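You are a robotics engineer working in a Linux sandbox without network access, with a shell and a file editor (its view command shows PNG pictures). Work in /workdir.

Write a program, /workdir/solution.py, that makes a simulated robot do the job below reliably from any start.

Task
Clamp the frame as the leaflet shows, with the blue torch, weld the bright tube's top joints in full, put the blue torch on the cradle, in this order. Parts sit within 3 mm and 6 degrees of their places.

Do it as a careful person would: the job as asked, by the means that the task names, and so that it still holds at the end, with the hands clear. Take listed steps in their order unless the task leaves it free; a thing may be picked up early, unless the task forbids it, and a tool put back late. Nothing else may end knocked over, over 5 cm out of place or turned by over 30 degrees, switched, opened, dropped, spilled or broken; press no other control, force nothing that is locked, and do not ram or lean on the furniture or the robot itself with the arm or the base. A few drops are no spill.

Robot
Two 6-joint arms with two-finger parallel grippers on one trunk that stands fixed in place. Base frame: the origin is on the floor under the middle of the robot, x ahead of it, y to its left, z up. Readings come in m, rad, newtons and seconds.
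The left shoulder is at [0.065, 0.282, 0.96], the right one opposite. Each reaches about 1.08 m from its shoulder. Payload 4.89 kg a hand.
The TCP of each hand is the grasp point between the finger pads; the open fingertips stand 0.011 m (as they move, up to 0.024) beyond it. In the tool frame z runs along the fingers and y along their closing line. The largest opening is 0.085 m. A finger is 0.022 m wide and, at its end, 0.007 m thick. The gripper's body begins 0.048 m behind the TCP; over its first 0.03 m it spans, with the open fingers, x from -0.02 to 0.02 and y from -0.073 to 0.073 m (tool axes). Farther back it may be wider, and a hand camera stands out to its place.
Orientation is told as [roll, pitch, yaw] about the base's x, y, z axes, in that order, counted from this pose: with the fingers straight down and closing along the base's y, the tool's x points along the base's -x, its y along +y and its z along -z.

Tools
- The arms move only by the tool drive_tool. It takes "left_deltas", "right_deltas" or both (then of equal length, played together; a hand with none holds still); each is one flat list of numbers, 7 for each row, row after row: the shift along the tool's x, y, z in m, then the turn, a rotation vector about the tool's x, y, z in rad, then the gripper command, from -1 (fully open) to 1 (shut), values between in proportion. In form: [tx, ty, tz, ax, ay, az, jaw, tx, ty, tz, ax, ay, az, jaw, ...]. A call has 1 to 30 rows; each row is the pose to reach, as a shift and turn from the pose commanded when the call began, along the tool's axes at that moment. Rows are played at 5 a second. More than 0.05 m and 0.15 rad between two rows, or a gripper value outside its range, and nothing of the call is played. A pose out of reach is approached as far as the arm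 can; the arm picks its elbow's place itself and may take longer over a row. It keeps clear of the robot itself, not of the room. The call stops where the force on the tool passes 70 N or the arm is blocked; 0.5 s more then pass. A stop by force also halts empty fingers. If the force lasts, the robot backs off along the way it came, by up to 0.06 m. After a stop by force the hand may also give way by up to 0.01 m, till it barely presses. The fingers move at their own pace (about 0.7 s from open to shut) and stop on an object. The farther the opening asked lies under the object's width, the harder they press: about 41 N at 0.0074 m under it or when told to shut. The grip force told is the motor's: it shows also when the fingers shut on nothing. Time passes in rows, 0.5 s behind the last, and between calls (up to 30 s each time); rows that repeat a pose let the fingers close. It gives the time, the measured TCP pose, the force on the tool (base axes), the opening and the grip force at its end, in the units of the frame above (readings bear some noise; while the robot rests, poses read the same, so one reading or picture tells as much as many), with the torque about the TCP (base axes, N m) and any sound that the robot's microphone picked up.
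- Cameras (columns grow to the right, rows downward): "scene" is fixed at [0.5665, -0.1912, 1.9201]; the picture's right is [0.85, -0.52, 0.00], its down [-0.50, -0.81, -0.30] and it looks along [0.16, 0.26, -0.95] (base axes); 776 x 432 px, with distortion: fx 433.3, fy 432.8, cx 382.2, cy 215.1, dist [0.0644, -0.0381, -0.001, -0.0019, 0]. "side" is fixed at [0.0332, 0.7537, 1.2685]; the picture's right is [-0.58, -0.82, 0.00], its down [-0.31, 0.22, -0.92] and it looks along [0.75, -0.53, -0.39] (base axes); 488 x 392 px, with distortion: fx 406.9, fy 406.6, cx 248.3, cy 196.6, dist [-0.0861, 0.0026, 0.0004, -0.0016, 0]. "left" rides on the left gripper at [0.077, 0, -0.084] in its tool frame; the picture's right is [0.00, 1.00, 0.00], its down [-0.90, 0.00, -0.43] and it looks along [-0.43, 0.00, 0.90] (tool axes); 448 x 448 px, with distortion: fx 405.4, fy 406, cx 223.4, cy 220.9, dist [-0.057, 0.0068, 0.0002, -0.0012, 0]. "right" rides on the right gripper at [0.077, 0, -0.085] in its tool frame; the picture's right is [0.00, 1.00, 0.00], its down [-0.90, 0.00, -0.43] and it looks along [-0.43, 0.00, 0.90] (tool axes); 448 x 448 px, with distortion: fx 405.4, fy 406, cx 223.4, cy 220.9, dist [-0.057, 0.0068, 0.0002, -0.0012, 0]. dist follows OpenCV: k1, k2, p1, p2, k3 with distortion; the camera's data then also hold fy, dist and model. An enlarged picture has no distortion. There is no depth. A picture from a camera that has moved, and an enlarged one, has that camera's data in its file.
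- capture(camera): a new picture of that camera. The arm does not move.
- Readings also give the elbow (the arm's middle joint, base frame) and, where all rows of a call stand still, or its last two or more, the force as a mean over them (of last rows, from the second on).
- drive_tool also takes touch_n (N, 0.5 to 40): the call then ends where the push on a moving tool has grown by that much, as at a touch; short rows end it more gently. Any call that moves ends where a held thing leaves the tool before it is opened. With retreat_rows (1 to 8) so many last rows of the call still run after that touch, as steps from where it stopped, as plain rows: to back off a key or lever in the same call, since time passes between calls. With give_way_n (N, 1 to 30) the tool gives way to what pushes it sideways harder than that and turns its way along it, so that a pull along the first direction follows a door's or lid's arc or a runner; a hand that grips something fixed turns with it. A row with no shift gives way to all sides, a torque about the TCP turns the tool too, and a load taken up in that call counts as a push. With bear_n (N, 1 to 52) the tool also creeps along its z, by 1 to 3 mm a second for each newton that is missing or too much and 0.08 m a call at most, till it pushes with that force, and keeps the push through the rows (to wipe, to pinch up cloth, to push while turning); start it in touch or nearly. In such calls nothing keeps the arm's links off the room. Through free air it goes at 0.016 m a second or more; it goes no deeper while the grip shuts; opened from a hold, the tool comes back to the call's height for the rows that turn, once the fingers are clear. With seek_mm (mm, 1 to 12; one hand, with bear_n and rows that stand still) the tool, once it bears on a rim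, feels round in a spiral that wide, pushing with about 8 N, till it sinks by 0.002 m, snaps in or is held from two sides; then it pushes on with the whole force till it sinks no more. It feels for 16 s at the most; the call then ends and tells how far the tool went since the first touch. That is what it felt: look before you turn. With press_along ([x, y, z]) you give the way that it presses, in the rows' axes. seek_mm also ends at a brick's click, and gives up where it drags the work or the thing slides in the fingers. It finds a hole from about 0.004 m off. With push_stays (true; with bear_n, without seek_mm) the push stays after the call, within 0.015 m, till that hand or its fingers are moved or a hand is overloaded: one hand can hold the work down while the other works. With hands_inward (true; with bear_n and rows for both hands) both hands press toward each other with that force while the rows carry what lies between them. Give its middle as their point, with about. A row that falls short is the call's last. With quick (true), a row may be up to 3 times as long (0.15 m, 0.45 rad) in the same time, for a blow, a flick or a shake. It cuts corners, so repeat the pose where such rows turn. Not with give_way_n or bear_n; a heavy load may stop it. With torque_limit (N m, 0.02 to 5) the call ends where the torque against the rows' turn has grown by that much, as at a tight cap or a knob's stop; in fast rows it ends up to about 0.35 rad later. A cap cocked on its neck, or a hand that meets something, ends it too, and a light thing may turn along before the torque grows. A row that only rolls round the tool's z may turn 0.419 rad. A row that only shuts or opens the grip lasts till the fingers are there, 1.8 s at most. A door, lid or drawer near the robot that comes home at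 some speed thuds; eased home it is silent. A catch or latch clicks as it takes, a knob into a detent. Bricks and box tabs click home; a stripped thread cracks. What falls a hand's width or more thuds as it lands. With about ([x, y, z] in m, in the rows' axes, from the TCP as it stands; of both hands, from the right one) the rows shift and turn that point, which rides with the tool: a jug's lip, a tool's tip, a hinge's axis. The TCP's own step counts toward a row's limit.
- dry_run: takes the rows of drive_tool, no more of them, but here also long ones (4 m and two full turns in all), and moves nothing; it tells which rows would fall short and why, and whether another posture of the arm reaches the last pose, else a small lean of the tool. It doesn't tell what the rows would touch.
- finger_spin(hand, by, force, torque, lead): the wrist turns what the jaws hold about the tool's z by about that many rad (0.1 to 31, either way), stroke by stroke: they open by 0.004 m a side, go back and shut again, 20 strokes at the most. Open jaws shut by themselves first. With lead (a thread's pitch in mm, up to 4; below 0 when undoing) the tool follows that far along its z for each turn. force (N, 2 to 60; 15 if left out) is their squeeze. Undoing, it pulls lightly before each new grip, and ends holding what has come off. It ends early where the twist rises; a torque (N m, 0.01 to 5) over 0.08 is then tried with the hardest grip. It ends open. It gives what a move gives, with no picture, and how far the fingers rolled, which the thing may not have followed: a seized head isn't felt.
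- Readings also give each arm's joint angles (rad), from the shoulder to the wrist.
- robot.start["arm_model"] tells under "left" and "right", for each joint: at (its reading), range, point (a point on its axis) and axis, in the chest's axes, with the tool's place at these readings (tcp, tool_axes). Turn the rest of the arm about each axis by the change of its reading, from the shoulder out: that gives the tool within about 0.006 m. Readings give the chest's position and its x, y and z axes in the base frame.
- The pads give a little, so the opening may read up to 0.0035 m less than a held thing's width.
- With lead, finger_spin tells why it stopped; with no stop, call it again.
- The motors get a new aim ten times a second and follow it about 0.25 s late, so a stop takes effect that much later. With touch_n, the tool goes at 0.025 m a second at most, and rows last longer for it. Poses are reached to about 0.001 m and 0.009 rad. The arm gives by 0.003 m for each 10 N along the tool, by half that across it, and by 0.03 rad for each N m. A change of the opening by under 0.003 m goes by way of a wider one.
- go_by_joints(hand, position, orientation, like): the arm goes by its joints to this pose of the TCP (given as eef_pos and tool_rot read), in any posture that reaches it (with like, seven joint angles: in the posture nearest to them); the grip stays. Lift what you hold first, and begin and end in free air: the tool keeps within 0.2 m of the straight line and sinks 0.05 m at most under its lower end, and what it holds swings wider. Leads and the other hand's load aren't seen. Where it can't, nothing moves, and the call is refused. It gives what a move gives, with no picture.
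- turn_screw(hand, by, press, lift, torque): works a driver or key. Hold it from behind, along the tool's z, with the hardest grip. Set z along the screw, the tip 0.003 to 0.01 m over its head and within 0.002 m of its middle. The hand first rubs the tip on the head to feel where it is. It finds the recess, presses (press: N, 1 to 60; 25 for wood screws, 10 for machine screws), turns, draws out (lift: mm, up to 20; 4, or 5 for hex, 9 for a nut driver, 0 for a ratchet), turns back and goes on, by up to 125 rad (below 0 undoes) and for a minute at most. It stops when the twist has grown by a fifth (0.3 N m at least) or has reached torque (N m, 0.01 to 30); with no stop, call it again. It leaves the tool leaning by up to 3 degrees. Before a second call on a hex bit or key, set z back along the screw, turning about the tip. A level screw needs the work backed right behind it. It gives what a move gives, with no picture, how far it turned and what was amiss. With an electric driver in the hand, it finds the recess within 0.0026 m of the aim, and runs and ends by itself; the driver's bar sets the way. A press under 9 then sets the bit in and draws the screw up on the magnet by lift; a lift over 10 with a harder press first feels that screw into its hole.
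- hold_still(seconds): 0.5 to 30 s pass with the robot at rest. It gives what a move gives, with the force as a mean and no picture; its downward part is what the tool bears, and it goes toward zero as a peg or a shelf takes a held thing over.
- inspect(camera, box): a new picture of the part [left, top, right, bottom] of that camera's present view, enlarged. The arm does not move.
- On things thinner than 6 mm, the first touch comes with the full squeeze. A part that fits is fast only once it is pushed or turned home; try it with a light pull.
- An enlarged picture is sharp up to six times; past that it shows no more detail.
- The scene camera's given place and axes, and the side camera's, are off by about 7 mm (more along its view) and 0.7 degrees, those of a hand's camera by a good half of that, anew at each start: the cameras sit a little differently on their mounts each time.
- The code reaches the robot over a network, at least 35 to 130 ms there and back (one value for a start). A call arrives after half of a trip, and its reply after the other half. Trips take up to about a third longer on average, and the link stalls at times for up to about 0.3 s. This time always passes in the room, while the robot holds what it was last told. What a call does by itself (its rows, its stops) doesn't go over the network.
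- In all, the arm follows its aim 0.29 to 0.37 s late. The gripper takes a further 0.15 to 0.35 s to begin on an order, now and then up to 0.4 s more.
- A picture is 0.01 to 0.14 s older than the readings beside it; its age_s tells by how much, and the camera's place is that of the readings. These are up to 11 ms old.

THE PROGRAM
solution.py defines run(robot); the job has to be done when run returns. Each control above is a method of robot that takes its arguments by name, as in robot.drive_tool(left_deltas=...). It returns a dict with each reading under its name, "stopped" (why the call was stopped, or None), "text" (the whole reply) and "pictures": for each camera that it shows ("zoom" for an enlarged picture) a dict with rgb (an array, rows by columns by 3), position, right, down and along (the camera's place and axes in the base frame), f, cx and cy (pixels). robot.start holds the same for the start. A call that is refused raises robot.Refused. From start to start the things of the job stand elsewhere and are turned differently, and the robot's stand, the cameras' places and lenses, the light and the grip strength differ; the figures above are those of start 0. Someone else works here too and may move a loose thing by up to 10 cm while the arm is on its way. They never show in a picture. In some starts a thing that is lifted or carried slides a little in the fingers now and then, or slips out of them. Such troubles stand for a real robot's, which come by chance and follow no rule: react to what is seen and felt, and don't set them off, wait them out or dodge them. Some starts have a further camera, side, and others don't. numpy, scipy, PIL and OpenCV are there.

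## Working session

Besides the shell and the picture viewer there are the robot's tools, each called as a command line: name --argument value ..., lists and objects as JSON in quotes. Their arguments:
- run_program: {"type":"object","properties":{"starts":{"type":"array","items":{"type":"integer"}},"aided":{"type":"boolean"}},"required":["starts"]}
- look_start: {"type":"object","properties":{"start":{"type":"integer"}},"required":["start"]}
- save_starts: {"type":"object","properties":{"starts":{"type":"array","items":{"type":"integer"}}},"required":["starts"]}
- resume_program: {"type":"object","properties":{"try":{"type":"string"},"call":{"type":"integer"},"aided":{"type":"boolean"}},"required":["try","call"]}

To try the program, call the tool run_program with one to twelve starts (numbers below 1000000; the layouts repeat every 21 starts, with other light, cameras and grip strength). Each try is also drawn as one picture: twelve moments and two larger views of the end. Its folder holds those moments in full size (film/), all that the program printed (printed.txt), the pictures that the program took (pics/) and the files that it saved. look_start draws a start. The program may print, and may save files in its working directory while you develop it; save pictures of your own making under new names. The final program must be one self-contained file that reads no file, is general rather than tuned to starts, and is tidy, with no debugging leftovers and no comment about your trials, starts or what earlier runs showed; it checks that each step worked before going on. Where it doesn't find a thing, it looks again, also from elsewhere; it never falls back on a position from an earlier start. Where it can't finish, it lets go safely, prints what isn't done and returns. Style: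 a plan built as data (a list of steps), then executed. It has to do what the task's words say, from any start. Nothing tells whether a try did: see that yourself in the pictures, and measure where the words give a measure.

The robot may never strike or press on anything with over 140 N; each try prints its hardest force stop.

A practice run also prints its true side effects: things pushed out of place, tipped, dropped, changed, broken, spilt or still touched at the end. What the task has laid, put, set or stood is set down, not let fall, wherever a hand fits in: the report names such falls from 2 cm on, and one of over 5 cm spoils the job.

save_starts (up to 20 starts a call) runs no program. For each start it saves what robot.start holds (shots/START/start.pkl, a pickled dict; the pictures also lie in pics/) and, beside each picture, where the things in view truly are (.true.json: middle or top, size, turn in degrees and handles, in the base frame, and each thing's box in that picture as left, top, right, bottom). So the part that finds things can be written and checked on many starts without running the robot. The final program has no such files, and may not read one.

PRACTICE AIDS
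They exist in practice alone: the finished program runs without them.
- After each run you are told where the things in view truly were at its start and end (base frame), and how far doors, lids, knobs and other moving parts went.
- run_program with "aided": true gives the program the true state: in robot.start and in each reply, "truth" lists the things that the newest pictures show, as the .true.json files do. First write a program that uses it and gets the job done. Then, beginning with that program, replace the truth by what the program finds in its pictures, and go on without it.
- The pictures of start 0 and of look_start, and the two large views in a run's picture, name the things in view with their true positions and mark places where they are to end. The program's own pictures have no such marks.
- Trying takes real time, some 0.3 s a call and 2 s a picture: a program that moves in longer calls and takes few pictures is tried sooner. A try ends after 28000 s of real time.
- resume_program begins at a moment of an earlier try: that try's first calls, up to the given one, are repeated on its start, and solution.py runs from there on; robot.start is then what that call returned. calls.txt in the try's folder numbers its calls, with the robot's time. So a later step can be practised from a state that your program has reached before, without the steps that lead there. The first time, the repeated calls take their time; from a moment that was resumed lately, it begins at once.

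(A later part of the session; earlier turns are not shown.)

```bash
cd /workdir; cat src/p4_vision.py
```

```text
# ------------------------------------------------------------------------------------------ vision

# A colour is told by how far one channel stands above another, and the least share that counts.
TINTS = {"yellow": (1, 2, 0.36), "red": (0, 1, 0.38), "blue": (2, 0, 0.33), "copper": (0, 2, 0.33)}


def blur(image, sigma):
    return cv2.GaussianBlur(image, (0, 0), sigma)


def lookup(image, pixels):
    """The image's values between its pixels."""
    values = [ndimage.map_coordinates(layer, (pixels[..., 1], pixels[..., 0]), order=1, mode="nearest")
              for layer in np.atleast_3d(image).transpose(2, 0, 1)]
    return values[0] if image.ndim == 2 else np.stack(values, axis=-1)


def tint(colours, name):
    high, low, _ = TINTS[name]
    return (colours[..., high] - colours[..., low]) / (colours[..., high] + colours[..., low] + 20)


class View:
    """An undistorted picture with its camera's pose and the robot's own boxes at that moment."""

    def __init__(self, picture, pose, body):
        self.image = np.asarray(picture["rgb"], np.float32)
        self.focal, self.centre = picture["f"], np.array([picture["cx"], picture["cy"]]) - 0.5
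        self.size = np.array(self.image.shape[1::-1])
        self.pose, self.body = pose, body[~inside(pose[None, :3, 3], body)[:, 0]]

    @property
    def eye(self):
        return self.pose[:3, 3]

    def project(self, points):
        local = (points - self.eye) @ self.pose[:3, :3]
        return self.focal * local[..., :2] / np.maximum(local[..., 2:], 1) + self.centre

    def on_level(self, pixels, height):
        """Where the pixels' rays meet a level plane."""
        rays = np.insert((pixels - self.centre) / self.focal, 2, 1, axis=-1) @ self.pose[:3, :3].T
        return self.eye + rays * (height - self.eye[2]) / rays[..., 2:]

    def pixel_size(self, point):
        return (point - self.eye) @ self.pose[:3, 2] / self.focal

    def shows(self, points, blockers=()):
        pixels = self.project(points)
        boxes = np.array([*self.body, *blockers])
        return ((pixels > 2) & (pixels < self.size - 3)).all(-1) & ~hidden(self.eye, points, boxes)

    def cover(self, boxes):
        """The pixels that boxes take up."""
        mask = np.zeros(self.image.shape[:2], np.uint8)
        for corners in (apply(one, CORNERS) for one in boxes):
            if ((corners - self.eye) @ self.pose[:3, 2]).min() > 5:
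                cv2.fillConvexPoly(mask, cv2.convexHull(self.project(corners).round().astype(np.int32)), 1)
        return mask


class Chart:
    """Views laid flat on a level rectangle, given by a pose and the x and y ranges in it."""

    def __init__(self, views, pose, xs, ys, pitch):
        self.pose, self.pitch = pose @ shift(xs[0], ys[0]), pitch
        cells = np.meshgrid(np.arange((xs[1] - xs[0]) / pitch), np.arange((ys[1] - ys[0]) / pitch))
        points = self.point(np.stack(cells, axis=-1))
        self.image = np.zeros(points.shape, np.float32)
        self.sources = np.full(points.shape[:2], -1)
        self.maps = [(view, view.project(points).astype(np.float32)) for view in views]
        for number, (view, pixels) in enumerate(self.maps):
            fine = pitch / view.pixel_size(points.mean((0, 1)))
            image = blur(view.image, 0.4 * fine) if fine > 1.2 else view.image
            shown = cv2.remap(1 - view.cover(view.body), pixels, None, cv2.INTER_NEAREST) > 0
            shown &= ((pixels >= 1) & (pixels <= view.size - 2)).all(-1)
            self.image[shown] = cv2.remap(image, pixels, None, cv2.INTER_CUBIC)[shown].clip(0, 255)
            self.sources[shown] = number
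        self.valid = self.sources >= 0

    def point(self, cells):
        return apply(self.pose, np.insert(np.asarray(cells, float) * self.pitch, 2, 0, axis=-1))

    def free(self, boxes):
        """The cells that show something other than these boxes."""
        return np.any([(cv2.remap(view.cover(boxes), pixels, None, cv2.INTER_NEAREST) == 0) & (self.sources == number)
                       for number, (view, pixels) in enumerate(self.maps)], axis=0)


# The fixture plate is found, and the cameras are calibrated, by the plate's sixteen holes.

def dark_spots(view, level, span):
    """Points on a level where the view shows round dark spots of the holes' size."""
    pitch = max(0.7 * view.pixel_size(level[:3, 3]), 0.5)
    chart = Chart([view], level, (-span, span), (-span, span), pitch)
    grey = chart.image.mean(2)
    width = int(20 / pitch) | 1
    ground = cv2.morphologyEx(grey, cv2.MORPH_CLOSE, cv2.getStructuringElement(cv2.MORPH_ELLIPSE, (width, width)))
    dark = np.clip((0.85 - grey / (ground + 1)) / 0.3, 0, 1) * (ground > np.median(grey[chart.valid]) * 0.7)
    labels, _ = ndimage.label(dark > 0.3)
    spots = []
    for index, window in enumerate(ndimage.find_objects(labels), 1):
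        rows, columns = np.nonzero(labels[window] == index)
        if not 45 < len(rows) * pitch ** 2 < 190 or not chart.valid[window].all():
            continue
        cells = np.c_[columns + window[1].start, rows + window[0].start]
        weights = dark[cells[:, 1], cells[:, 0]]
        spread = np.linalg.eigvalsh(np.cov(cells.T, aweights=weights))
        if spread[0] > (0.75 - 0.15 * pitch) * spread[1]:
            spots.append(chart.point(np.average(cells, axis=0, weights=weights)))
    return np.array(spots).reshape(-1, 3)


def find_holes(view, level, span):
    """The numbers and pixels of the plate's holes in a view, and the bench pose that they suggest."""
    spots = dark_spots(view, level, span)
    seen, pattern = spots[:, 0] + 1j * spots[:, 1], HOLES[:, 0] + 1j * HOLES[:, 1]
    best = (0, None, None)
    for (one, other), (a, b) in itertools.product(itertools.permutations(seen, 2), ((0, 15), (3, 12), (5, 10), (6, 9))):
        scale = (other - one) / (pattern[b] - pattern[a])
        if 0.85 < abs(scale) < 1.15 and scale.real > 0:
            middle = (one + other) / 2
            misses = np.abs(middle + scale * pattern[:, None] - seen).min(1)
            best = max(best, (np.maximum(1 - misses / 6, 0).sum(), middle, scale), key=lambda option: option[0])
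    if best[0] < 9.5:
        return None
    _, middle, scale = best
    misses = np.abs(middle + scale * pattern[:, None] - seen)
    numbers = np.nonzero(misses.min(1) < 4)[0]
    centre = view.eye + (np.array([middle.real, middle.imag, level[2, 3]]) - view.eye) / abs(scale)
    return numbers, view.project(spots[misses.argmin(1)[numbers]]), shift(*centre) @ turn("z", np.angle(scale, deg=True))


def calibrate(sightings, bench):
    """The bench pose and each camera's correction from (camera, view, hole numbers, pixels)."""
    cameras = sorted({camera for camera, *_ in sightings})
    spreads = np.array([[8.0] * 3 + [0.7] * 3 if camera == "scene" else [4.0] * 3 + [0.4] * 3 for camera in cameras])

    def unpack(values):
        return (shift(*values[:3]) @ bench @ turn("z", values[3]),
                dict(zip(cameras, map(twist, values[4:].reshape(-1, 6)))))

    def misses(values):
        pose, corrections = unpack(values)
        errors = [values[4:] / spreads.ravel()]
        for camera, view, numbers, pixels in sightings:
            points = apply(view.pose @ inv(view.pose @ corrections[camera]) @ pose, HOLES[numbers])
            errors.append(((view.project(points) - pixels) * view.pixel_size(pose[:3, 3]) / 0.5).ravel())
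        return np.concatenate(errors)

    result = least_squares(misses, np.zeros(4 + spreads.size), loss="soft_l1", f_scale=2.0)
    return *unpack(result.x), 0.5 * np.sqrt(np.mean(result.fun[spreads.size:] ** 2))


# Shapes are fitted to the edges in the views.

def edge_runs(view, shape, pose, blockers):
    """A shape's edge runs that a view shows: their numbers, outward ways and whether they are tinted outline."""
    numbers, outward, outline = shape.visible(apply(inv(pose), view.eye))
    middles = apply(pose, shape.runs[numbers].mean(1))
    shown = view.shows(middles + 2 * unit(view.eye - middles), blockers)
    return numbers[shown], outward[shown], outline[shown] & (shape.colour is not None)


def contrast(inner, outer, shape, tinted):
    """How well colours on two sides of an edge bear it out; 1 and more is a clear edge."""
    ratio = np.abs(np.log((inner.sum(-1) + 30) / (outer.sum(-1) + 30))) / 0.1
    if shape.colour is None:
        return ratio
    high, low, _ = TINTS[shape.colour]
    drop = (inner[..., high] - inner[..., low]) - (outer[..., high] - outer[..., low])
    inside = tint(outer, shape.colour) > 0.2
    return np.where(tinted, np.maximum(drop, 0) / (0.1 * (inner[..., high] + inner[..., low]) + 5), ratio * inside)


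def match_edges(view, shape, pose, blockers, reach):
    """For each shown edge run: its middle, outward way, the offset to the picture's edge, its strength and length."""
    numbers, outward, tinted = edge_runs(view, shape, pose, blockers)
    points, outward = apply(pose, shape.runs[numbers]), outward @ pose[:3, :3].T
    pitch = max(0.5 * view.pixel_size(pose[:3, 3]), reach / 16)
    count = int(reach / pitch) + 2
    steps = np.arange(-count - 3, count + 4) * pitch
    probes = points[:, :, None] + steps[:, None] * outward[:, None, None]
    profiles = ndimage.uniform_filter1d(lookup(view.image, view.project(probes)).mean(1), 3, axis=1)
    strength = contrast(profiles[:, :-4], profiles[:, 4:], shape, tinted[:, None])
    slope = strength[:, 1:-1]
    peaks = (slope >= strength[:, :-2]) & (slope >= strength[:, 2:])
    best = (np.sqrt(slope) * peaks * np.exp(-0.5 * (steps[3:-3] / reach) ** 2)).argmax(1)
    before, top, after = (strength[np.arange(len(best)), best + k] for k in range(3))
    offsets = steps[3:-3][best] + pitch * np.clip(0.5 * (after - before) / (2 * top - before - after + 1e-6), -1, 1)
    return points.mean(1), outward, offsets, np.minimum(top, 1) * peaks.any(1), shape.lengths[numbers], tinted


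@dataclass
class Fit:
    pose: np.ndarray
    support: float      # share of the shown edges that the pictures bear out, in the worst direction
    length: float       # length of the shown edges
    spread: np.ndarray  # standard deviations along and about the axes of the prior


def fit(views, shape, pose, blockers, slack, axes=None, reaches=(4, 2.5, 1.5, 1, 0.8)):
    """Refine a pose. Slack gives the likely error of the first pose along and about the axes."""
    axes = np.eye(3) if axes is None else axes[:3, :3]
    moved = np.zeros(6)
    for reach in reaches:
        middles, outward, offsets, strengths, lengths, tinted = map(np.concatenate, zip(
            *(match_edges(view, shape, pose, blockers, reach) for view in views)))
        centre = apply(pose, shape.middle)
        levers = np.c_[outward @ axes, np.radians(cross(middles - centre, outward) @ axes)]
        noise = max(0.3, reach / 4, *(0.5 * view.pixel_size(centre) for view in views))
        trust = strengths * np.minimum(lengths, 6) / 6 * np.where(tinted | (reach < 2) | (shape.colour is None), 1, 0.1)
        step = np.zeros(6)
        for scale in (3, 2, 1, 1):
            weights = trust / (1 + ((offsets - levers @ step) / (scale * noise)) ** 2) / noise ** 2
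            normal = levers.T * weights @ levers + np.diag(np.power(slack, -2.0))
            step = np.linalg.solve(normal, levers.T @ (weights * offsets) - moved / np.square(slack))
        moved += step
        pose = shift(*centre) @ twist(np.r_[axes @ step[:3], axes @ step[3:]]) @ shift(*-centre) @ pose
    borne = strengths * np.exp(-0.5 * ((offsets - levers @ step) / (1.5 * noise)) ** 2)
    telling = lengths[:, None] * (outward @ pose[:3, :3]) ** 2
    shares = (borne @ telling + 15 * borne @ lengths / max(lengths.sum(), 1)) / (telling.sum(0) + 15)
    return Fit(pose, shares.min(), lengths.sum(), np.sqrt(np.diag(inv(normal))))


def rank_poses(views, shape, pose, options, blockers, width=1.5):
    """Poses near a pose, sorted by how well the views bear out the shape's edges there."""
    total = np.zeros(len(options))
    for view in views:
        numbers, outward, tinted = edge_runs(view, shape, pose, blockers)
        image = blur(view.image, max(0.5 * width / view.pixel_size(pose[:3, 3]), 0.6))
        inner, outer = (lookup(image, view.project(
            (shape.runs[numbers].mean(1) + side * width * outward) @ options[:, :3, :3].transpose(0, 2, 1) + options[:, None, :3, 3]))
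            for side in (-1, 1))
        strength = contrast(inner, outer, shape, tinted)
        weights = shape.lengths[numbers] * np.where(np.abs(shape.along[numbers, 0]) < 0.5, 2, 1) * (1 + 2 * tinted)
        total += (strength / (strength + 2)) @ weights
    return options[np.argsort(-total)]


def search(views, shape, pose, blockers, slack, axes=None):
    """Fit a shape whose pose may be off by up to about twice the slack."""
    middle = shift(*apply(pose, shape.middle))
    middle[:3, :3] = np.eye(3) if axes is None else axes[:3, :3]
    steps = [1.5] * 3 + [np.degrees(1.5 / shape.radius)] * 3
    grids = [np.linspace(-2 * s, 2 * s, 2 * min(int(2 * s / step), 8) + 1) if s > step else [0] for s, step in zip(slack, steps)]
    options = middle @ twist(np.array(list(itertools.product(*grids)))) @ inv(middle) @ pose
    starts = [pose]
    for option in rank_poses(views, shape, pose, options, blockers)[:60]:
        if len(starts) < 4 and all(norm(apply(option, shape.corners) - apply(s, shape.corners), axis=1).max() > 3 for s in starts):
            starts.append(option)
    return max((fit(views, shape, start, blockers, slack, axes, (2.5, 1.5, 1, 0.8)) for start in starts),
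               key=lambda found: found.support)


# Nests are found by their colour and outline.

def yellowest(chart, masked):
    """The middle of the chart's fullest yellow patch of a nest's size, and how much of it is yellow."""
    yellow = (tint(chart.image, "yellow") > TINTS["yellow"][2]) & (chart.image[..., 1] > 35) & chart.free(masked)
    _, share, _, cell = cv2.minMaxLoc(blur(yellow.astype(np.float32), 13 / chart.pitch))
    return chart.point(cell), share


class NestMap:
    """A view's surroundings of a point at one cell a mm: 1 where yellow, -1 where not, 0 where unknown."""
    HALF = 64

    def __init__(self, view, point, blockers, yellow):
        self.view, self.scale, self.middle = view, view.pixel_size(point), view.project(point)
        cells = np.stack(np.meshgrid(*[np.arange(-self.HALF, self.HALF + 1)] * 2), axis=-1)
        pixels = self.middle + cells / self.scale
        high = tint(lookup(blur(view.image, max(0.4 / self.scale, 0.3)), pixels), "yellow")
        near = view.on_level(pixels, point[2] + 12).reshape(-1, 3)
        known = view.shows(near, grown(blockers, 1.0)).reshape(high.shape)
        self.values = (np.clip((high - TINTS["yellow"][2]) / 0.08, -1, 1) * known).astype(np.float32)
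        self.values[(lookup(view.cover(yellow), pixels) > 0) & (self.values > 0)] = 0

    def outline(self, pose, half):
        def cells(points):
            return cv2.convexHull((((self.view.project(points) - self.middle) * self.scale + half) * 8).astype(np.int32))

        mask = np.zeros((2 * half + 1,) * 2, np.float32)
        for piece in NEST.shape.pieces:
            cv2.fillConvexPoly(mask, cells(apply(pose, piece)), 1, shift=3)
        if pose[:3, 2] @ (self.view.eye - pose[:3, 3]) < 0:
            for pin in NEST_PINS:
                cv2.fillConvexPoly(mask, cells(apply(pose, pin)), -0.7, shift=3)
        return mask

    def best_place(self, pose):
        """The agreement at the outline's best place, and the pixel to which the map's middle moves for it."""
        _, value, _, cell = cv2.minMaxLoc(cv2.matchTemplate(self.values, self.outline(pose, 36), cv2.TM_CCORR))
        return value, self.middle + (np.array(cell) + 36 - self.HALF) / self.scale

    def agreement(self, pose):
        return (self.values * self.outline(pose, self.HALF)).sum()


def nearest_point(views, pixels, guess, slack):
    """The point that the views see at these pixels, drawn weakly toward a guess."""
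    weights = np.diag(np.power(slack, -2.0))
    normal, pull = weights, weights @ guess
    for view, pixel in zip(views, pixels):
        way = unit(view.on_level(pixel, guess[2]) - view.eye)
        across = np.eye(3) - np.outer(way, way)
        normal, pull = normal + across, pull + across @ view.eye
    return np.linalg.solve(normal, pull)


def find_nest(views, point, blockers, yellow, attitudes, slack):
    """The fit of a nest near a point, tried from some attitudes, and the share of its outline that is yellow."""
    maps = [NestMap(view, point, blockers, yellow) for view in views]
    options = []
    for attitude in attitudes:
        values, pixels = zip(*(one.best_place(shift(*point) @ attitude @ shift(*-NEST.shape.middle)) for one in maps))
        options.append((sum(values), attitude, pixels))
    fits = []
    for _, attitude, pixels in sorted(options, key=lambda option: -option[0])[:3 + len(options) // 50]:
        start = shift(*nearest_point(views, pixels, point, slack[:3])) @ attitude @ shift(*-NEST.shape.middle)
        fits.append(fit(views, NEST.shape, start, blockers, slack, reaches=(4, 3, 2.5, 2, 1.5, 1, 0.8)))

    def merit(found):
        return sum(one.agreement(found.pose) for one in maps) / (1500 * len(maps))

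    best = max(fits, key=lambda found: merit(found) + found.support)
    return best, merit(best)


UPRIGHT = [turn("z", yaw) for yaw in range(0, 360, 15)]
ON_ITS_PINS = [yaw @ turn("x", roll) for yaw in UPRIGHT for roll in (0, 36, -36)]
ANY_WAY_UP = [yaw @ frame(np.zeros(3), up, (1, 0.01, 0.3)).T for yaw in UPRIGHT
              for up in itertools.product((-1, 0, 1), repeat=3) if any(up)]


# Bars are found by their straight edges.

def bar_poses(chart, kind, masked, count):
    """The likeliest poses of a bar whose top face lies in the chart, with scores."""
    length, bright = kind.outer[0, 0] * 2 / chart.pitch, kind is TUBE
    half, end = int(round(12 / chart.pitch)), int(round(length / 2))
    valid = (cv2.erode(chart.valid.astype(np.uint8), np.ones((5, 5))) * chart.free(masked)).astype(np.float32)
    grey = np.log(chart.image.mean(2) + 10)
    grey -= blur(grey * valid, 50 / chart.pitch) / (blur(valid, 50 / chart.pitch) + 1e-6)
    size = int(np.hypot(*grey.shape))
    best, angles = np.zeros(grey.shape, np.float32), np.zeros(grey.shape)
    for angle in np.arange(0, 180, 2.5):
        warp = cv2.getRotationMatrix2D((grey.shape[1] / 2, grey.shape[0] / 2), angle, 1)
        warp[:, 2] += (size - np.array(grey.shape[::-1])) / 2
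        level, seen = (cv2.warpAffine(layer, warp, (size, size)) for layer in (grey, valid))
        sides, ends = (np.abs(cv2.blur(cv2.Sobel(level, cv2.CV_32F, *way) * seen, window))
                       for way, window in (((0, 1), (end // 2, 1)), ((1, 0), (1, 2 * half - 2))))
        sides = cv2.dilate(sides / (sides + 0.5), np.ones((2, 1)))
        ends = cv2.dilate(ends / (ends + 0.5), np.ones((1, 2)))
        sides = cv2.blur(sides, (3 * end // 2, 1))
        inner = cv2.blur(level * seen, (2 * end - 2, 2 * half - 4))
        one, other = np.roll(sides, half, 0), np.roll(sides, -half, 0)
        score = 0.6 * np.sqrt(np.maximum(one * other, 0)) + 0.2 * (np.roll(ends, end, 1) + np.roll(ends, -end, 1))
        score *= np.clip(0.6 + 3 * (inner - 0.15 if bright else 0.05 - inner), 0, 1)
        score = cv2.warpAffine(score, warp, grey.shape[::-1], flags=cv2.WARP_INVERSE_MAP | cv2.INTER_LINEAR)
        angles[score > best] = angle
        best = np.maximum(best, score)
    found = []
    for _ in range(count):
        _, score, _, cell = cv2.minMaxLoc(best)
        angle = angles[cell[::-1]]
        found.append((score, shift(*chart.point(cell) - chart.pose[:3, 3]) @ chart.pose @ turn("z", angle) @ shift(z=-12.5)))
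        cv2.fillConvexPoly(best, cv2.boxPoints((cell, (1.6 * length, 3.6 * half), angle)).astype(np.int32), 0)
    return found


def leaflet_foot(chart):
    """The pose of the nearest long edge across the chart behind which it gets brighter, and how clear it is."""
    rise = cv2.Sobel(blur(np.log(chart.image.mean(2) + 10), 2 / chart.pitch), cv2.CV_32F, 1, 0) / (8 * chart.pitch)
    rise = np.clip(rise / 0.012, 0, 1) * cv2.erode(chart.valid.astype(np.uint8), np.ones((9, 9)))
    half, options = int(LEAFLET_WIDTH / 2 / chart.pitch), []
    for angle in range(-30, 31):
        end = half * np.array([-np.sin(np.radians(angle)), np.cos(np.radians(angle))])
        line = cv2.line(np.zeros((2 * half + 1,) * 2, np.float32), *np.int32([half - end, half + end]), 1)
        clear = cv2.filter2D(rise, -1, line / line.sum(), borderType=cv2.BORDER_CONSTANT)
        _, score, _, cell = cv2.minMaxLoc(clear - np.arange(clear.shape[1]) * chart.pitch / 700)
        options.append((score, cell, angle, clear[cell[::-1]]))
    _, cell, angle, clear = max(options)
    return chart.pose @ shift(*np.multiply(cell, chart.pitch)) @ turn("z", angle), clear
```

```bash
cd /workdir; cat src/p5_robot.py src/p6_move.py src/p7_survey.py
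```

```text
# ------------------------------------------------------------------------------------------- robot

ROWS = 24      # to a call, so that it turns the tool by less than half a turn


class Arms:
    """The robot's arms, in mm and degrees. An aim is the pose that a hand was last told to take."""

    def __init__(self, robot):
        self.robot, self.readings = robot, robot.start
        self.aims = {hand: self.tool(hand) for hand in HANDS}
        self.asked = {hand: FULL_OPENING for hand in HANDS}

    def tool(self, hand):
        pose = shift(*1000 * np.array(self.readings[hand + "_eef_pos"]))
        pose[:3, :3] = Rotation.from_euler("xyz", self.readings[hand + "_tool_rot"]).as_matrix() * (-1, 1, -1)
        return pose

    def shoulder(self, hand):
        return 1000 * np.add(self.readings["chest position"], self.robot.start["arm_model"][hand]["point"][0])

    def force(self, hand):
        return np.array(self.readings[hand + "_ft_force"])

    def opening(self, hand):
        return 1000 * self.readings[hand + "_opening"]

    def drive(self, tracks, **options):
        """Play a pose for each row and hand. Tells whether a touch ended it; any other stop is a setback."""
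        for first in range(0, len(next(iter(tracks.values()))), ROWS):
            rows = {hand + "_deltas": [float(value) for pose in track[first:first + ROWS] for value in self._row(hand, pose)]
                    for hand, track in tracks.items()}
            self.readings = self.robot.drive_tool(**rows, **options)
            stop = self.readings["stopped"] or ("out of reach" in self.readings["text"] and "out of reach")
            for hand, track in tracks.items():
                self._follow(hand, self.tool(hand) if stop or "bear_n" in options else track[first:first + ROWS][-1])
            if stop and "as much as was asked" in stop:
                return True
            if stop:
                raise Setback(stop)
        return False

    def _row(self, hand, pose):
        six = untwist(inv(self.aims[hand]) @ pose)
        return *six[:3] / 1000, *np.radians(six[3:]), 1 - 2 * self.asked[hand] / FULL_OPENING

    def _follow(self, hand, aim):
        """Rows count from the aim, so where the tool hangs free, its readings keep the aim from drifting."""
        share = 0.4 if norm(self.force(hand)[:2]) < 3 and self.force(hand)[2] < 3 else 0.0
        self.aims[hand] = aim @ twist(share * untwist(inv(aim) @ self.tool(hand)))

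    def glide(self, hand, stops, step=15.0, **options):
        """Go through poses in straight lines, pausing at each."""
        legs = [straight(a, b, step, step / 3) for a, b in zip([self.aims[hand], *stops], stops)]
        return self.drive({hand: [pose for leg in legs for pose in leg + leg[-1:]]}, **options)

    def grip(self, hand, opening):
        self.asked[hand] = float(np.clip(opening, 0, FULL_OPENING))
        self.drive({hand: [self.aims[hand]] * 3})


class Cameras:
    """The hands' cameras and the one overhead, with their mounts as far as they are calibrated."""

    def __init__(self, robot, arms):
        self.robot, self.arms = robot, arms
        self.lenses = {name: robot.start["pictures"][name] for name in (*HANDS, "scene")}
        given = {name: frame(1000 * np.array(lens["position"]), lens["along"], lens["right"])
                 for name, lens in self.lenses.items()}
        self.mounts = {name: inv(self.carrier(name)) @ pose for name, pose in given.items()}

    def carrier(self, name):
        return self.arms.tool(name) if name in HANDS else np.eye(4)

    def view(self, name, body, points=None, margin=0.0):
        """A new picture, enlarged so that it just holds the points with a margin round them."""
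        lens, pose = self.lenses[name], self.carrier(name) @ self.mounts[name]
        size = np.array(np.shape(lens["rgb"])[1::-1])
        middle, half = size / 2, size / 2
        if points is not None:
            local = apply(inv(pose), points)
            depths = np.maximum(local[:, 2:], 20)
            pixels = lens["f"] * local[:, :2] / depths + (lens["cx"], lens["cy"])
            half = size * np.clip(((np.ptp(pixels, axis=0) / 2 + margin * lens["f"] / depths.mean()) / size).max(), 1 / 12, 0.5)
            middle = np.clip((pixels.min(0) + pixels.max(0)) / 2, half, size - half)
        window = np.r_[middle - half, middle + half].round().astype(int).tolist()
        return View(self.robot.inspect(camera=name, box=window)["pictures"]["zoom"], pose, body)


# ------------------------------------------------------------------------------- moving and looking

class Mover:
    """Moves the hands through the cell, clear of all that is known to be in it, and points their cameras."""

    def __init__(self, robot):
        self.arms = Arms(robot)
        self.cameras = Cameras(robot, self.arms)
        self.cell = Cell({hand: self.arms.shoulder(hand) for hand in HANDS})
        self.loads = dict.fromkeys(HANDS)

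    def riding(self, hand):
        """The boxes of a hand and of its load, in the tool frame."""
        boxes, load = hand_boxes(np.clip(self.arms.opening(hand), 0, FULL_OPENING)), self.loads[hand]
        return boxes if load is None else np.concatenate([boxes, load.boxes()])

    def limb(self, hand):
        tool = self.arms.tool(hand)
        return np.concatenate([tool @ self.riding(hand), self.cell.posture(hand, tool).boxes()])

    def obstacles(self, hand, but=None):
        return np.concatenate([self.cell.obstacles(but), grown(self.limb(OTHER[hand]), 4)])

    def try_travel(self, hand, goal):
        """Go to a tool pose by a free way, if there is one."""
        cell, start, load = self.cell, self.arms.aims[hand], self.loads[hand]
        boxes, obstacles = self.riding(hand), self.obstacles(hand)
        stops = cell.way_out(hand, start, boxes, obstacles, or_stay=True) or []
        way = cell.route(hand, [start, *stops][-1], goal, boxes, obstacles, load and load.pose)
        if way is None:
            return False
        if stops:
            self.arms.glide(hand, stops)
        track = []
        for a, b in zip(way, way[1:]):
            roomy = cell.room(hand, cell.leg(hand, a, b, 20), boxes, obstacles, -5).min() > 11
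            leg = cell.leg(hand, a, b, 22 if not roomy else 32 if load else 44)
            track += [*leg, leg[-1], leg[-1]]
        self.arms.drive({hand: track[:-1]})
        return True

    def travel(self, hand, goal):
        if not self.try_travel(hand, goal):
            raise Setback(f"no free way for the {hand} hand")

    def parking(self, hand):
        return frame(self.cell.shoulders[hand] + (340, SIDE[hand] * 130, 90), -UP, (-1, 0, 0))

    def park(self, *hands):
        """Take hands out of the way of the work and of the camera overhead."""
        away = [hand for hand in hands if apart(self.arms.aims[hand], self.parking(hand))[0] > 10]
        for hand in [hand for hand in away if not self.try_travel(hand, self.parking(hand))]:
            self.travel(hand, self.parking(hand))

    def view(self, camera, points=None, margin=0.0):
        tools = {hand: self.arms.tool(hand) for hand in HANDS}
        body = [np.concatenate([tool @ hand_boxes(self.arms.opening(hand)), self.cell.posture(hand, tool).boxes()])
                for hand, tool in tools.items()]
        return self.cameras.view(camera, np.concatenate(body), points, margin)

    def vantage(self, hand, points, distances, earlier=(), but=None, roll=None):
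        """Bring a hand's camera to where it sees the points from another side than the earlier views did."""
        mount, target, start = self.cameras.mounts[hand], points.mean(0), self.arms.aims[hand]
        blockers = np.concatenate([self.cell.obstacles(but), self.limb(OTHER[hand])])
        blockers = blockers[~inside(points, blockers).any(1)]
        tools, costs = self.cell.viewpoints(hand, mount, points, distances, self.riding(hand), self.obstacles(hand), blockers)
        for view in earlier:
            cosines = unit((tools @ mount)[:, :3, 3] - target) @ unit(view.eye - target)
            costs += np.maximum(45 - np.degrees(np.arccos(cosines.clip(-1, 1))), 0) / 7
        rolls = self.cell.posture(hand, tools).roll
        costs += norm(tools[:, :3, 3] - start[:3, 3], axis=1) / 500
        costs += np.abs(rolls - self.cell.posture(hand, start).roll) / 200 if roll is None else np.abs(rolls - roll) / 20
        return any(self.try_travel(hand, tool) for tool in tools[np.argsort(costs)[:6]])


# --------------------------------------------------------------------------------- knowing the cell

STOCK = {NEST: 4, BEAM: 2, TUBE: 1}
WORKTOP = ((-245, 270), (-560, 640))      # the part of the table on which parts are looked for
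ON_A_LEVEL = (4, 3, 0.1, 0.05, 0.05, 1.5)   # the slack of a bar that lies flat, in its own axes


class Surveyor(Mover):
    """Finds the fixture and the things around it."""

    def in_bench(self, points):
        return apply(self.cell.bench, points)

    def blockers(self, but=None):
        """What may hide a part from a camera."""
        return np.concatenate([self.cell.bench @ grown(PLATE[None], -1), self.cell.obstacles(but)[3:]])

    def yellow(self, but=None):
        nests = [part.boxes() for part in self.cell.loose + self.cell.fitted if part.kind is NEST and part is not but]
        return np.concatenate([self.cell.cradle @ grown(CRADLE, 4), *nests])

    def find_fixture(self):
        """Find the plate from overhead, calibrate all cameras by its holes and note where the leaflet stands."""
        cell = self.cell
        tracks = {hand: cell.leg(hand, cell.state(hand, self.arms.aims[hand]), cell.state(hand, self.parking(hand)), 44)
                  for hand in HANDS}
        rows = max(map(len, tracks.values())) + 1
        self.arms.drive({hand: [*track, *[track[-1]] * rows][:rows] for hand, track in tracks.items()})
        whole = self.view("scene")
        found = find_holes(whole, shift(850, 0, 770), 450)
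        if found is None:
            raise Setback("the fixture plate is not in sight")
        cell.bench = found[2]
        foot, clear = leaflet_foot(Chart([whole], cell.bench @ shift(z=TABLE_Z), (125, 440), (-200, 640), 2.0))
        foot = inv(cell.bench) @ foot if clear > 0.5 else shift(135, 220, TABLE_Z)
        cell.leaflet, cell.cradle, cell.torch = (cell.bench @ thing for thing in (foot @ LEAFLET, CRADLE_PLACE, CRADLE_PLACE))
        sightings = self.sight_holes("scene", 60)
        for hand in HANDS:
            earlier = []
            for roll in (-10, -100, 0, 90, -60, 50):
                if len(earlier) < 4 and self.vantage(hand, self.in_bench(HOLES), (300, 340), earlier, roll=roll):
                    new = self.sight_holes(hand, 25)
                    earlier += [view for _, view, _, _ in new]
                    sightings += new
            self.park(hand)
        bench, corrections, error = calibrate(sightings, cell.bench)
        trace("calibration", len(sightings), error, untwist(bench), {k: untwist(v) for k, v in corrections.items()})
        if error > 0.5 or len(sightings) < 7 or len(corrections) < 3:
            raise Setback("the cameras do not agree on the plate's holes")
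        for camera, correction in corrections.items():
            self.cameras.mounts[camera] = self.cameras.mounts[camera] @ correction
        cell.bench = bench
        cell.leaflet, cell.cradle, cell.torch = (cell.bench @ thing for thing in (foot @ LEAFLET, CRADLE_PLACE, CRADLE_PLACE))

    def sight_holes(self, camera, margin):
        view = self.view(camera, self.in_bench(HOLES), margin)
        found = find_holes(view, self.cell.bench, 170)
        return [] if found is None else [(camera, view, *found[:2])]

    def overhead_views(self):
        self.park(*HANDS)
        return [self.view("scene", self.in_bench([(x, y + dy, TABLE_Z) for x in WORKTOP[0] for dy in (-205, 205)]))
                for y in (-355, 40, 435)]

    def missing(self, kind):
        return STOCK[kind] - sum(part.kind is kind for part in self.cell.loose + self.cell.fitted)

    def survey(self):
        """Bring the list of loose parts up to date."""
        cell, views = self.cell, self.overhead_views()
        cell.loose = [part for part in cell.loose if self.unmoved(part, [clearest(views, part.centre)])]
        chart = Chart(views, cell.bench @ shift(z=TABLE_Z + 25), *WORKTOP, 1.5)
        for kind in (NEST, TUBE, BEAM):
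            while self.missing(kind):
                part = self.spot_nest(views, chart) if kind is NEST else self.spot_bar(views, chart, kind)
                if part is None:
                    break
                cell.loose.append(part)

    def unmoved(self, part, views):
        found = fit(views, part.kind.shape, part.pose, self.blockers(part), (1, 1, 0.5, 1, 1, 1), reaches=(1.5, 1, 0.8))
        trace("   unmoved", part.kind.name, round(found.support, 2), round(found.length), untwist(inv(part.pose) @ found.pose))
        return found.support > 0.5 and apart(found.pose, part.pose)[0] < 1.5 + part.doubt

    def on_ground(self, views, point, height):
        """The clearest view of a charted point, and where its ray is at a height over the table or the plate."""
        view = clearest(views, point)
        over_plate = inside(point[None], self.cell.bench @ grown(PLATE[None], 2) @ np.diag([1, 1, 9, 1])).any()
        return view, view.on_level(view.project(point), self.cell.bench[2, 3] + height + (0 if over_plate else TABLE_Z))

    def spot_nest(self, views, chart):
        point, share = yellowest(chart, np.concatenate([grown(self.yellow(), 3), self.cell.bench @ BACKDROP, self.cell.leaflet]))
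        if share < 0.25:
            return None
        view, point = self.on_ground(views, point, 21)
        found, merit = find_nest([view], point, self.blockers(), self.yellow(), ON_ITS_PINS, (6, 6, 1, 2, 2, 15))
        trace("   nest", apply(inv(self.cell.bench), point), round(share, 2), round(found.support, 2), round(merit, 2))
        return Part(NEST, found.pose, 3.0)

    def spot_bar(self, views, chart, kind):
        best = (0.15, None)
        for score, pose in bar_poses(chart, kind, grown(self.cell.obstacles()[2:], 2), 4):
            if score > best[0]:
                view, centre = self.on_ground(views, pose[:3, 3], 12.5)
                pose[:3, 3] = centre
                found = search([view], kind.shape, pose, self.blockers(), ON_A_LEVEL, pose)
                trace("  ", kind.name, apply(inv(self.cell.bench), found.pose[:3, 3]), round(score, 2), round(found.support, 2), round(found.length))
                best = max(best, (score * found.support, Part(kind, found.pose, 2.0)), key=lambda option: option[0])
        return best[1]

    def close_views(self, part, hand):
        """Two views of a part from different sides."""
        views, points = [], part.corners()
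        for hand in (hand, OTHER[hand]):
            for _ in range(2):
                if len(views) < 2 and self.vantage(hand, points, part.kind.ranges, views, part):
                    views.append(self.view(hand, points, 45))
        if not views:
            raise Setback(f"no camera gets to see the {part.kind.name}")
        return views

    def examine(self, part):
        """Measure a loose part, and those next to it, from close by."""
        hand = "left" if part.centre[1] > 0 else "right"
        self.park(OTHER[hand])
        views, blockers = self.close_views(part, hand), self.blockers(part)
        found = None
        for found in self.guesses(part, views, blockers):
            trace("   examine", part.kind.name, round(found.support, 2), round(found.length), untwist(inv(part.pose) @ found.pose), apply(inv(self.cell.bench), found.pose[:3, 3]))
            if found.support > 0.55:
                break
        else:
            self.cell.loose.remove(part)
            raise Setback(f"the {part.kind.name} is not where it was seen")
        part.pose, part.doubt = found.pose, 0.5
        for other in self.cell.loose:
            if other.doubt > 1 and all(view.shows(other.corners()).mean() > 0.7 for view in views):
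                found = fit(views, other.kind.shape, other.pose, self.blockers(other), (2, 2, 2, 3, 3, 3))
                if found.support > 0.6:
                    other.pose, other.doubt = found.pose, 1.0

    def guesses(self, part, views, blockers):
        """Fits of a part, with ever fewer assumptions on how it lies."""
        if part.kind is NEST:
            for attitudes in (ON_ITS_PINS, ANY_WAY_UP):
                yield find_nest(views, part.centre, blockers, self.yellow(part), attitudes, (6, 6, 9, 15, 15, 15))[0]
        else:
            yield search(views, part.kind.shape, part.pose, blockers, ON_A_LEVEL, part.pose)


def clearest(views, point):
    """The view that has a point nearest to its middle."""
    return min(views, key=lambda view: np.abs(view.project(point) / view.size - 0.5).max() + hidden(view.eye, point[None], view.body)[0])
```

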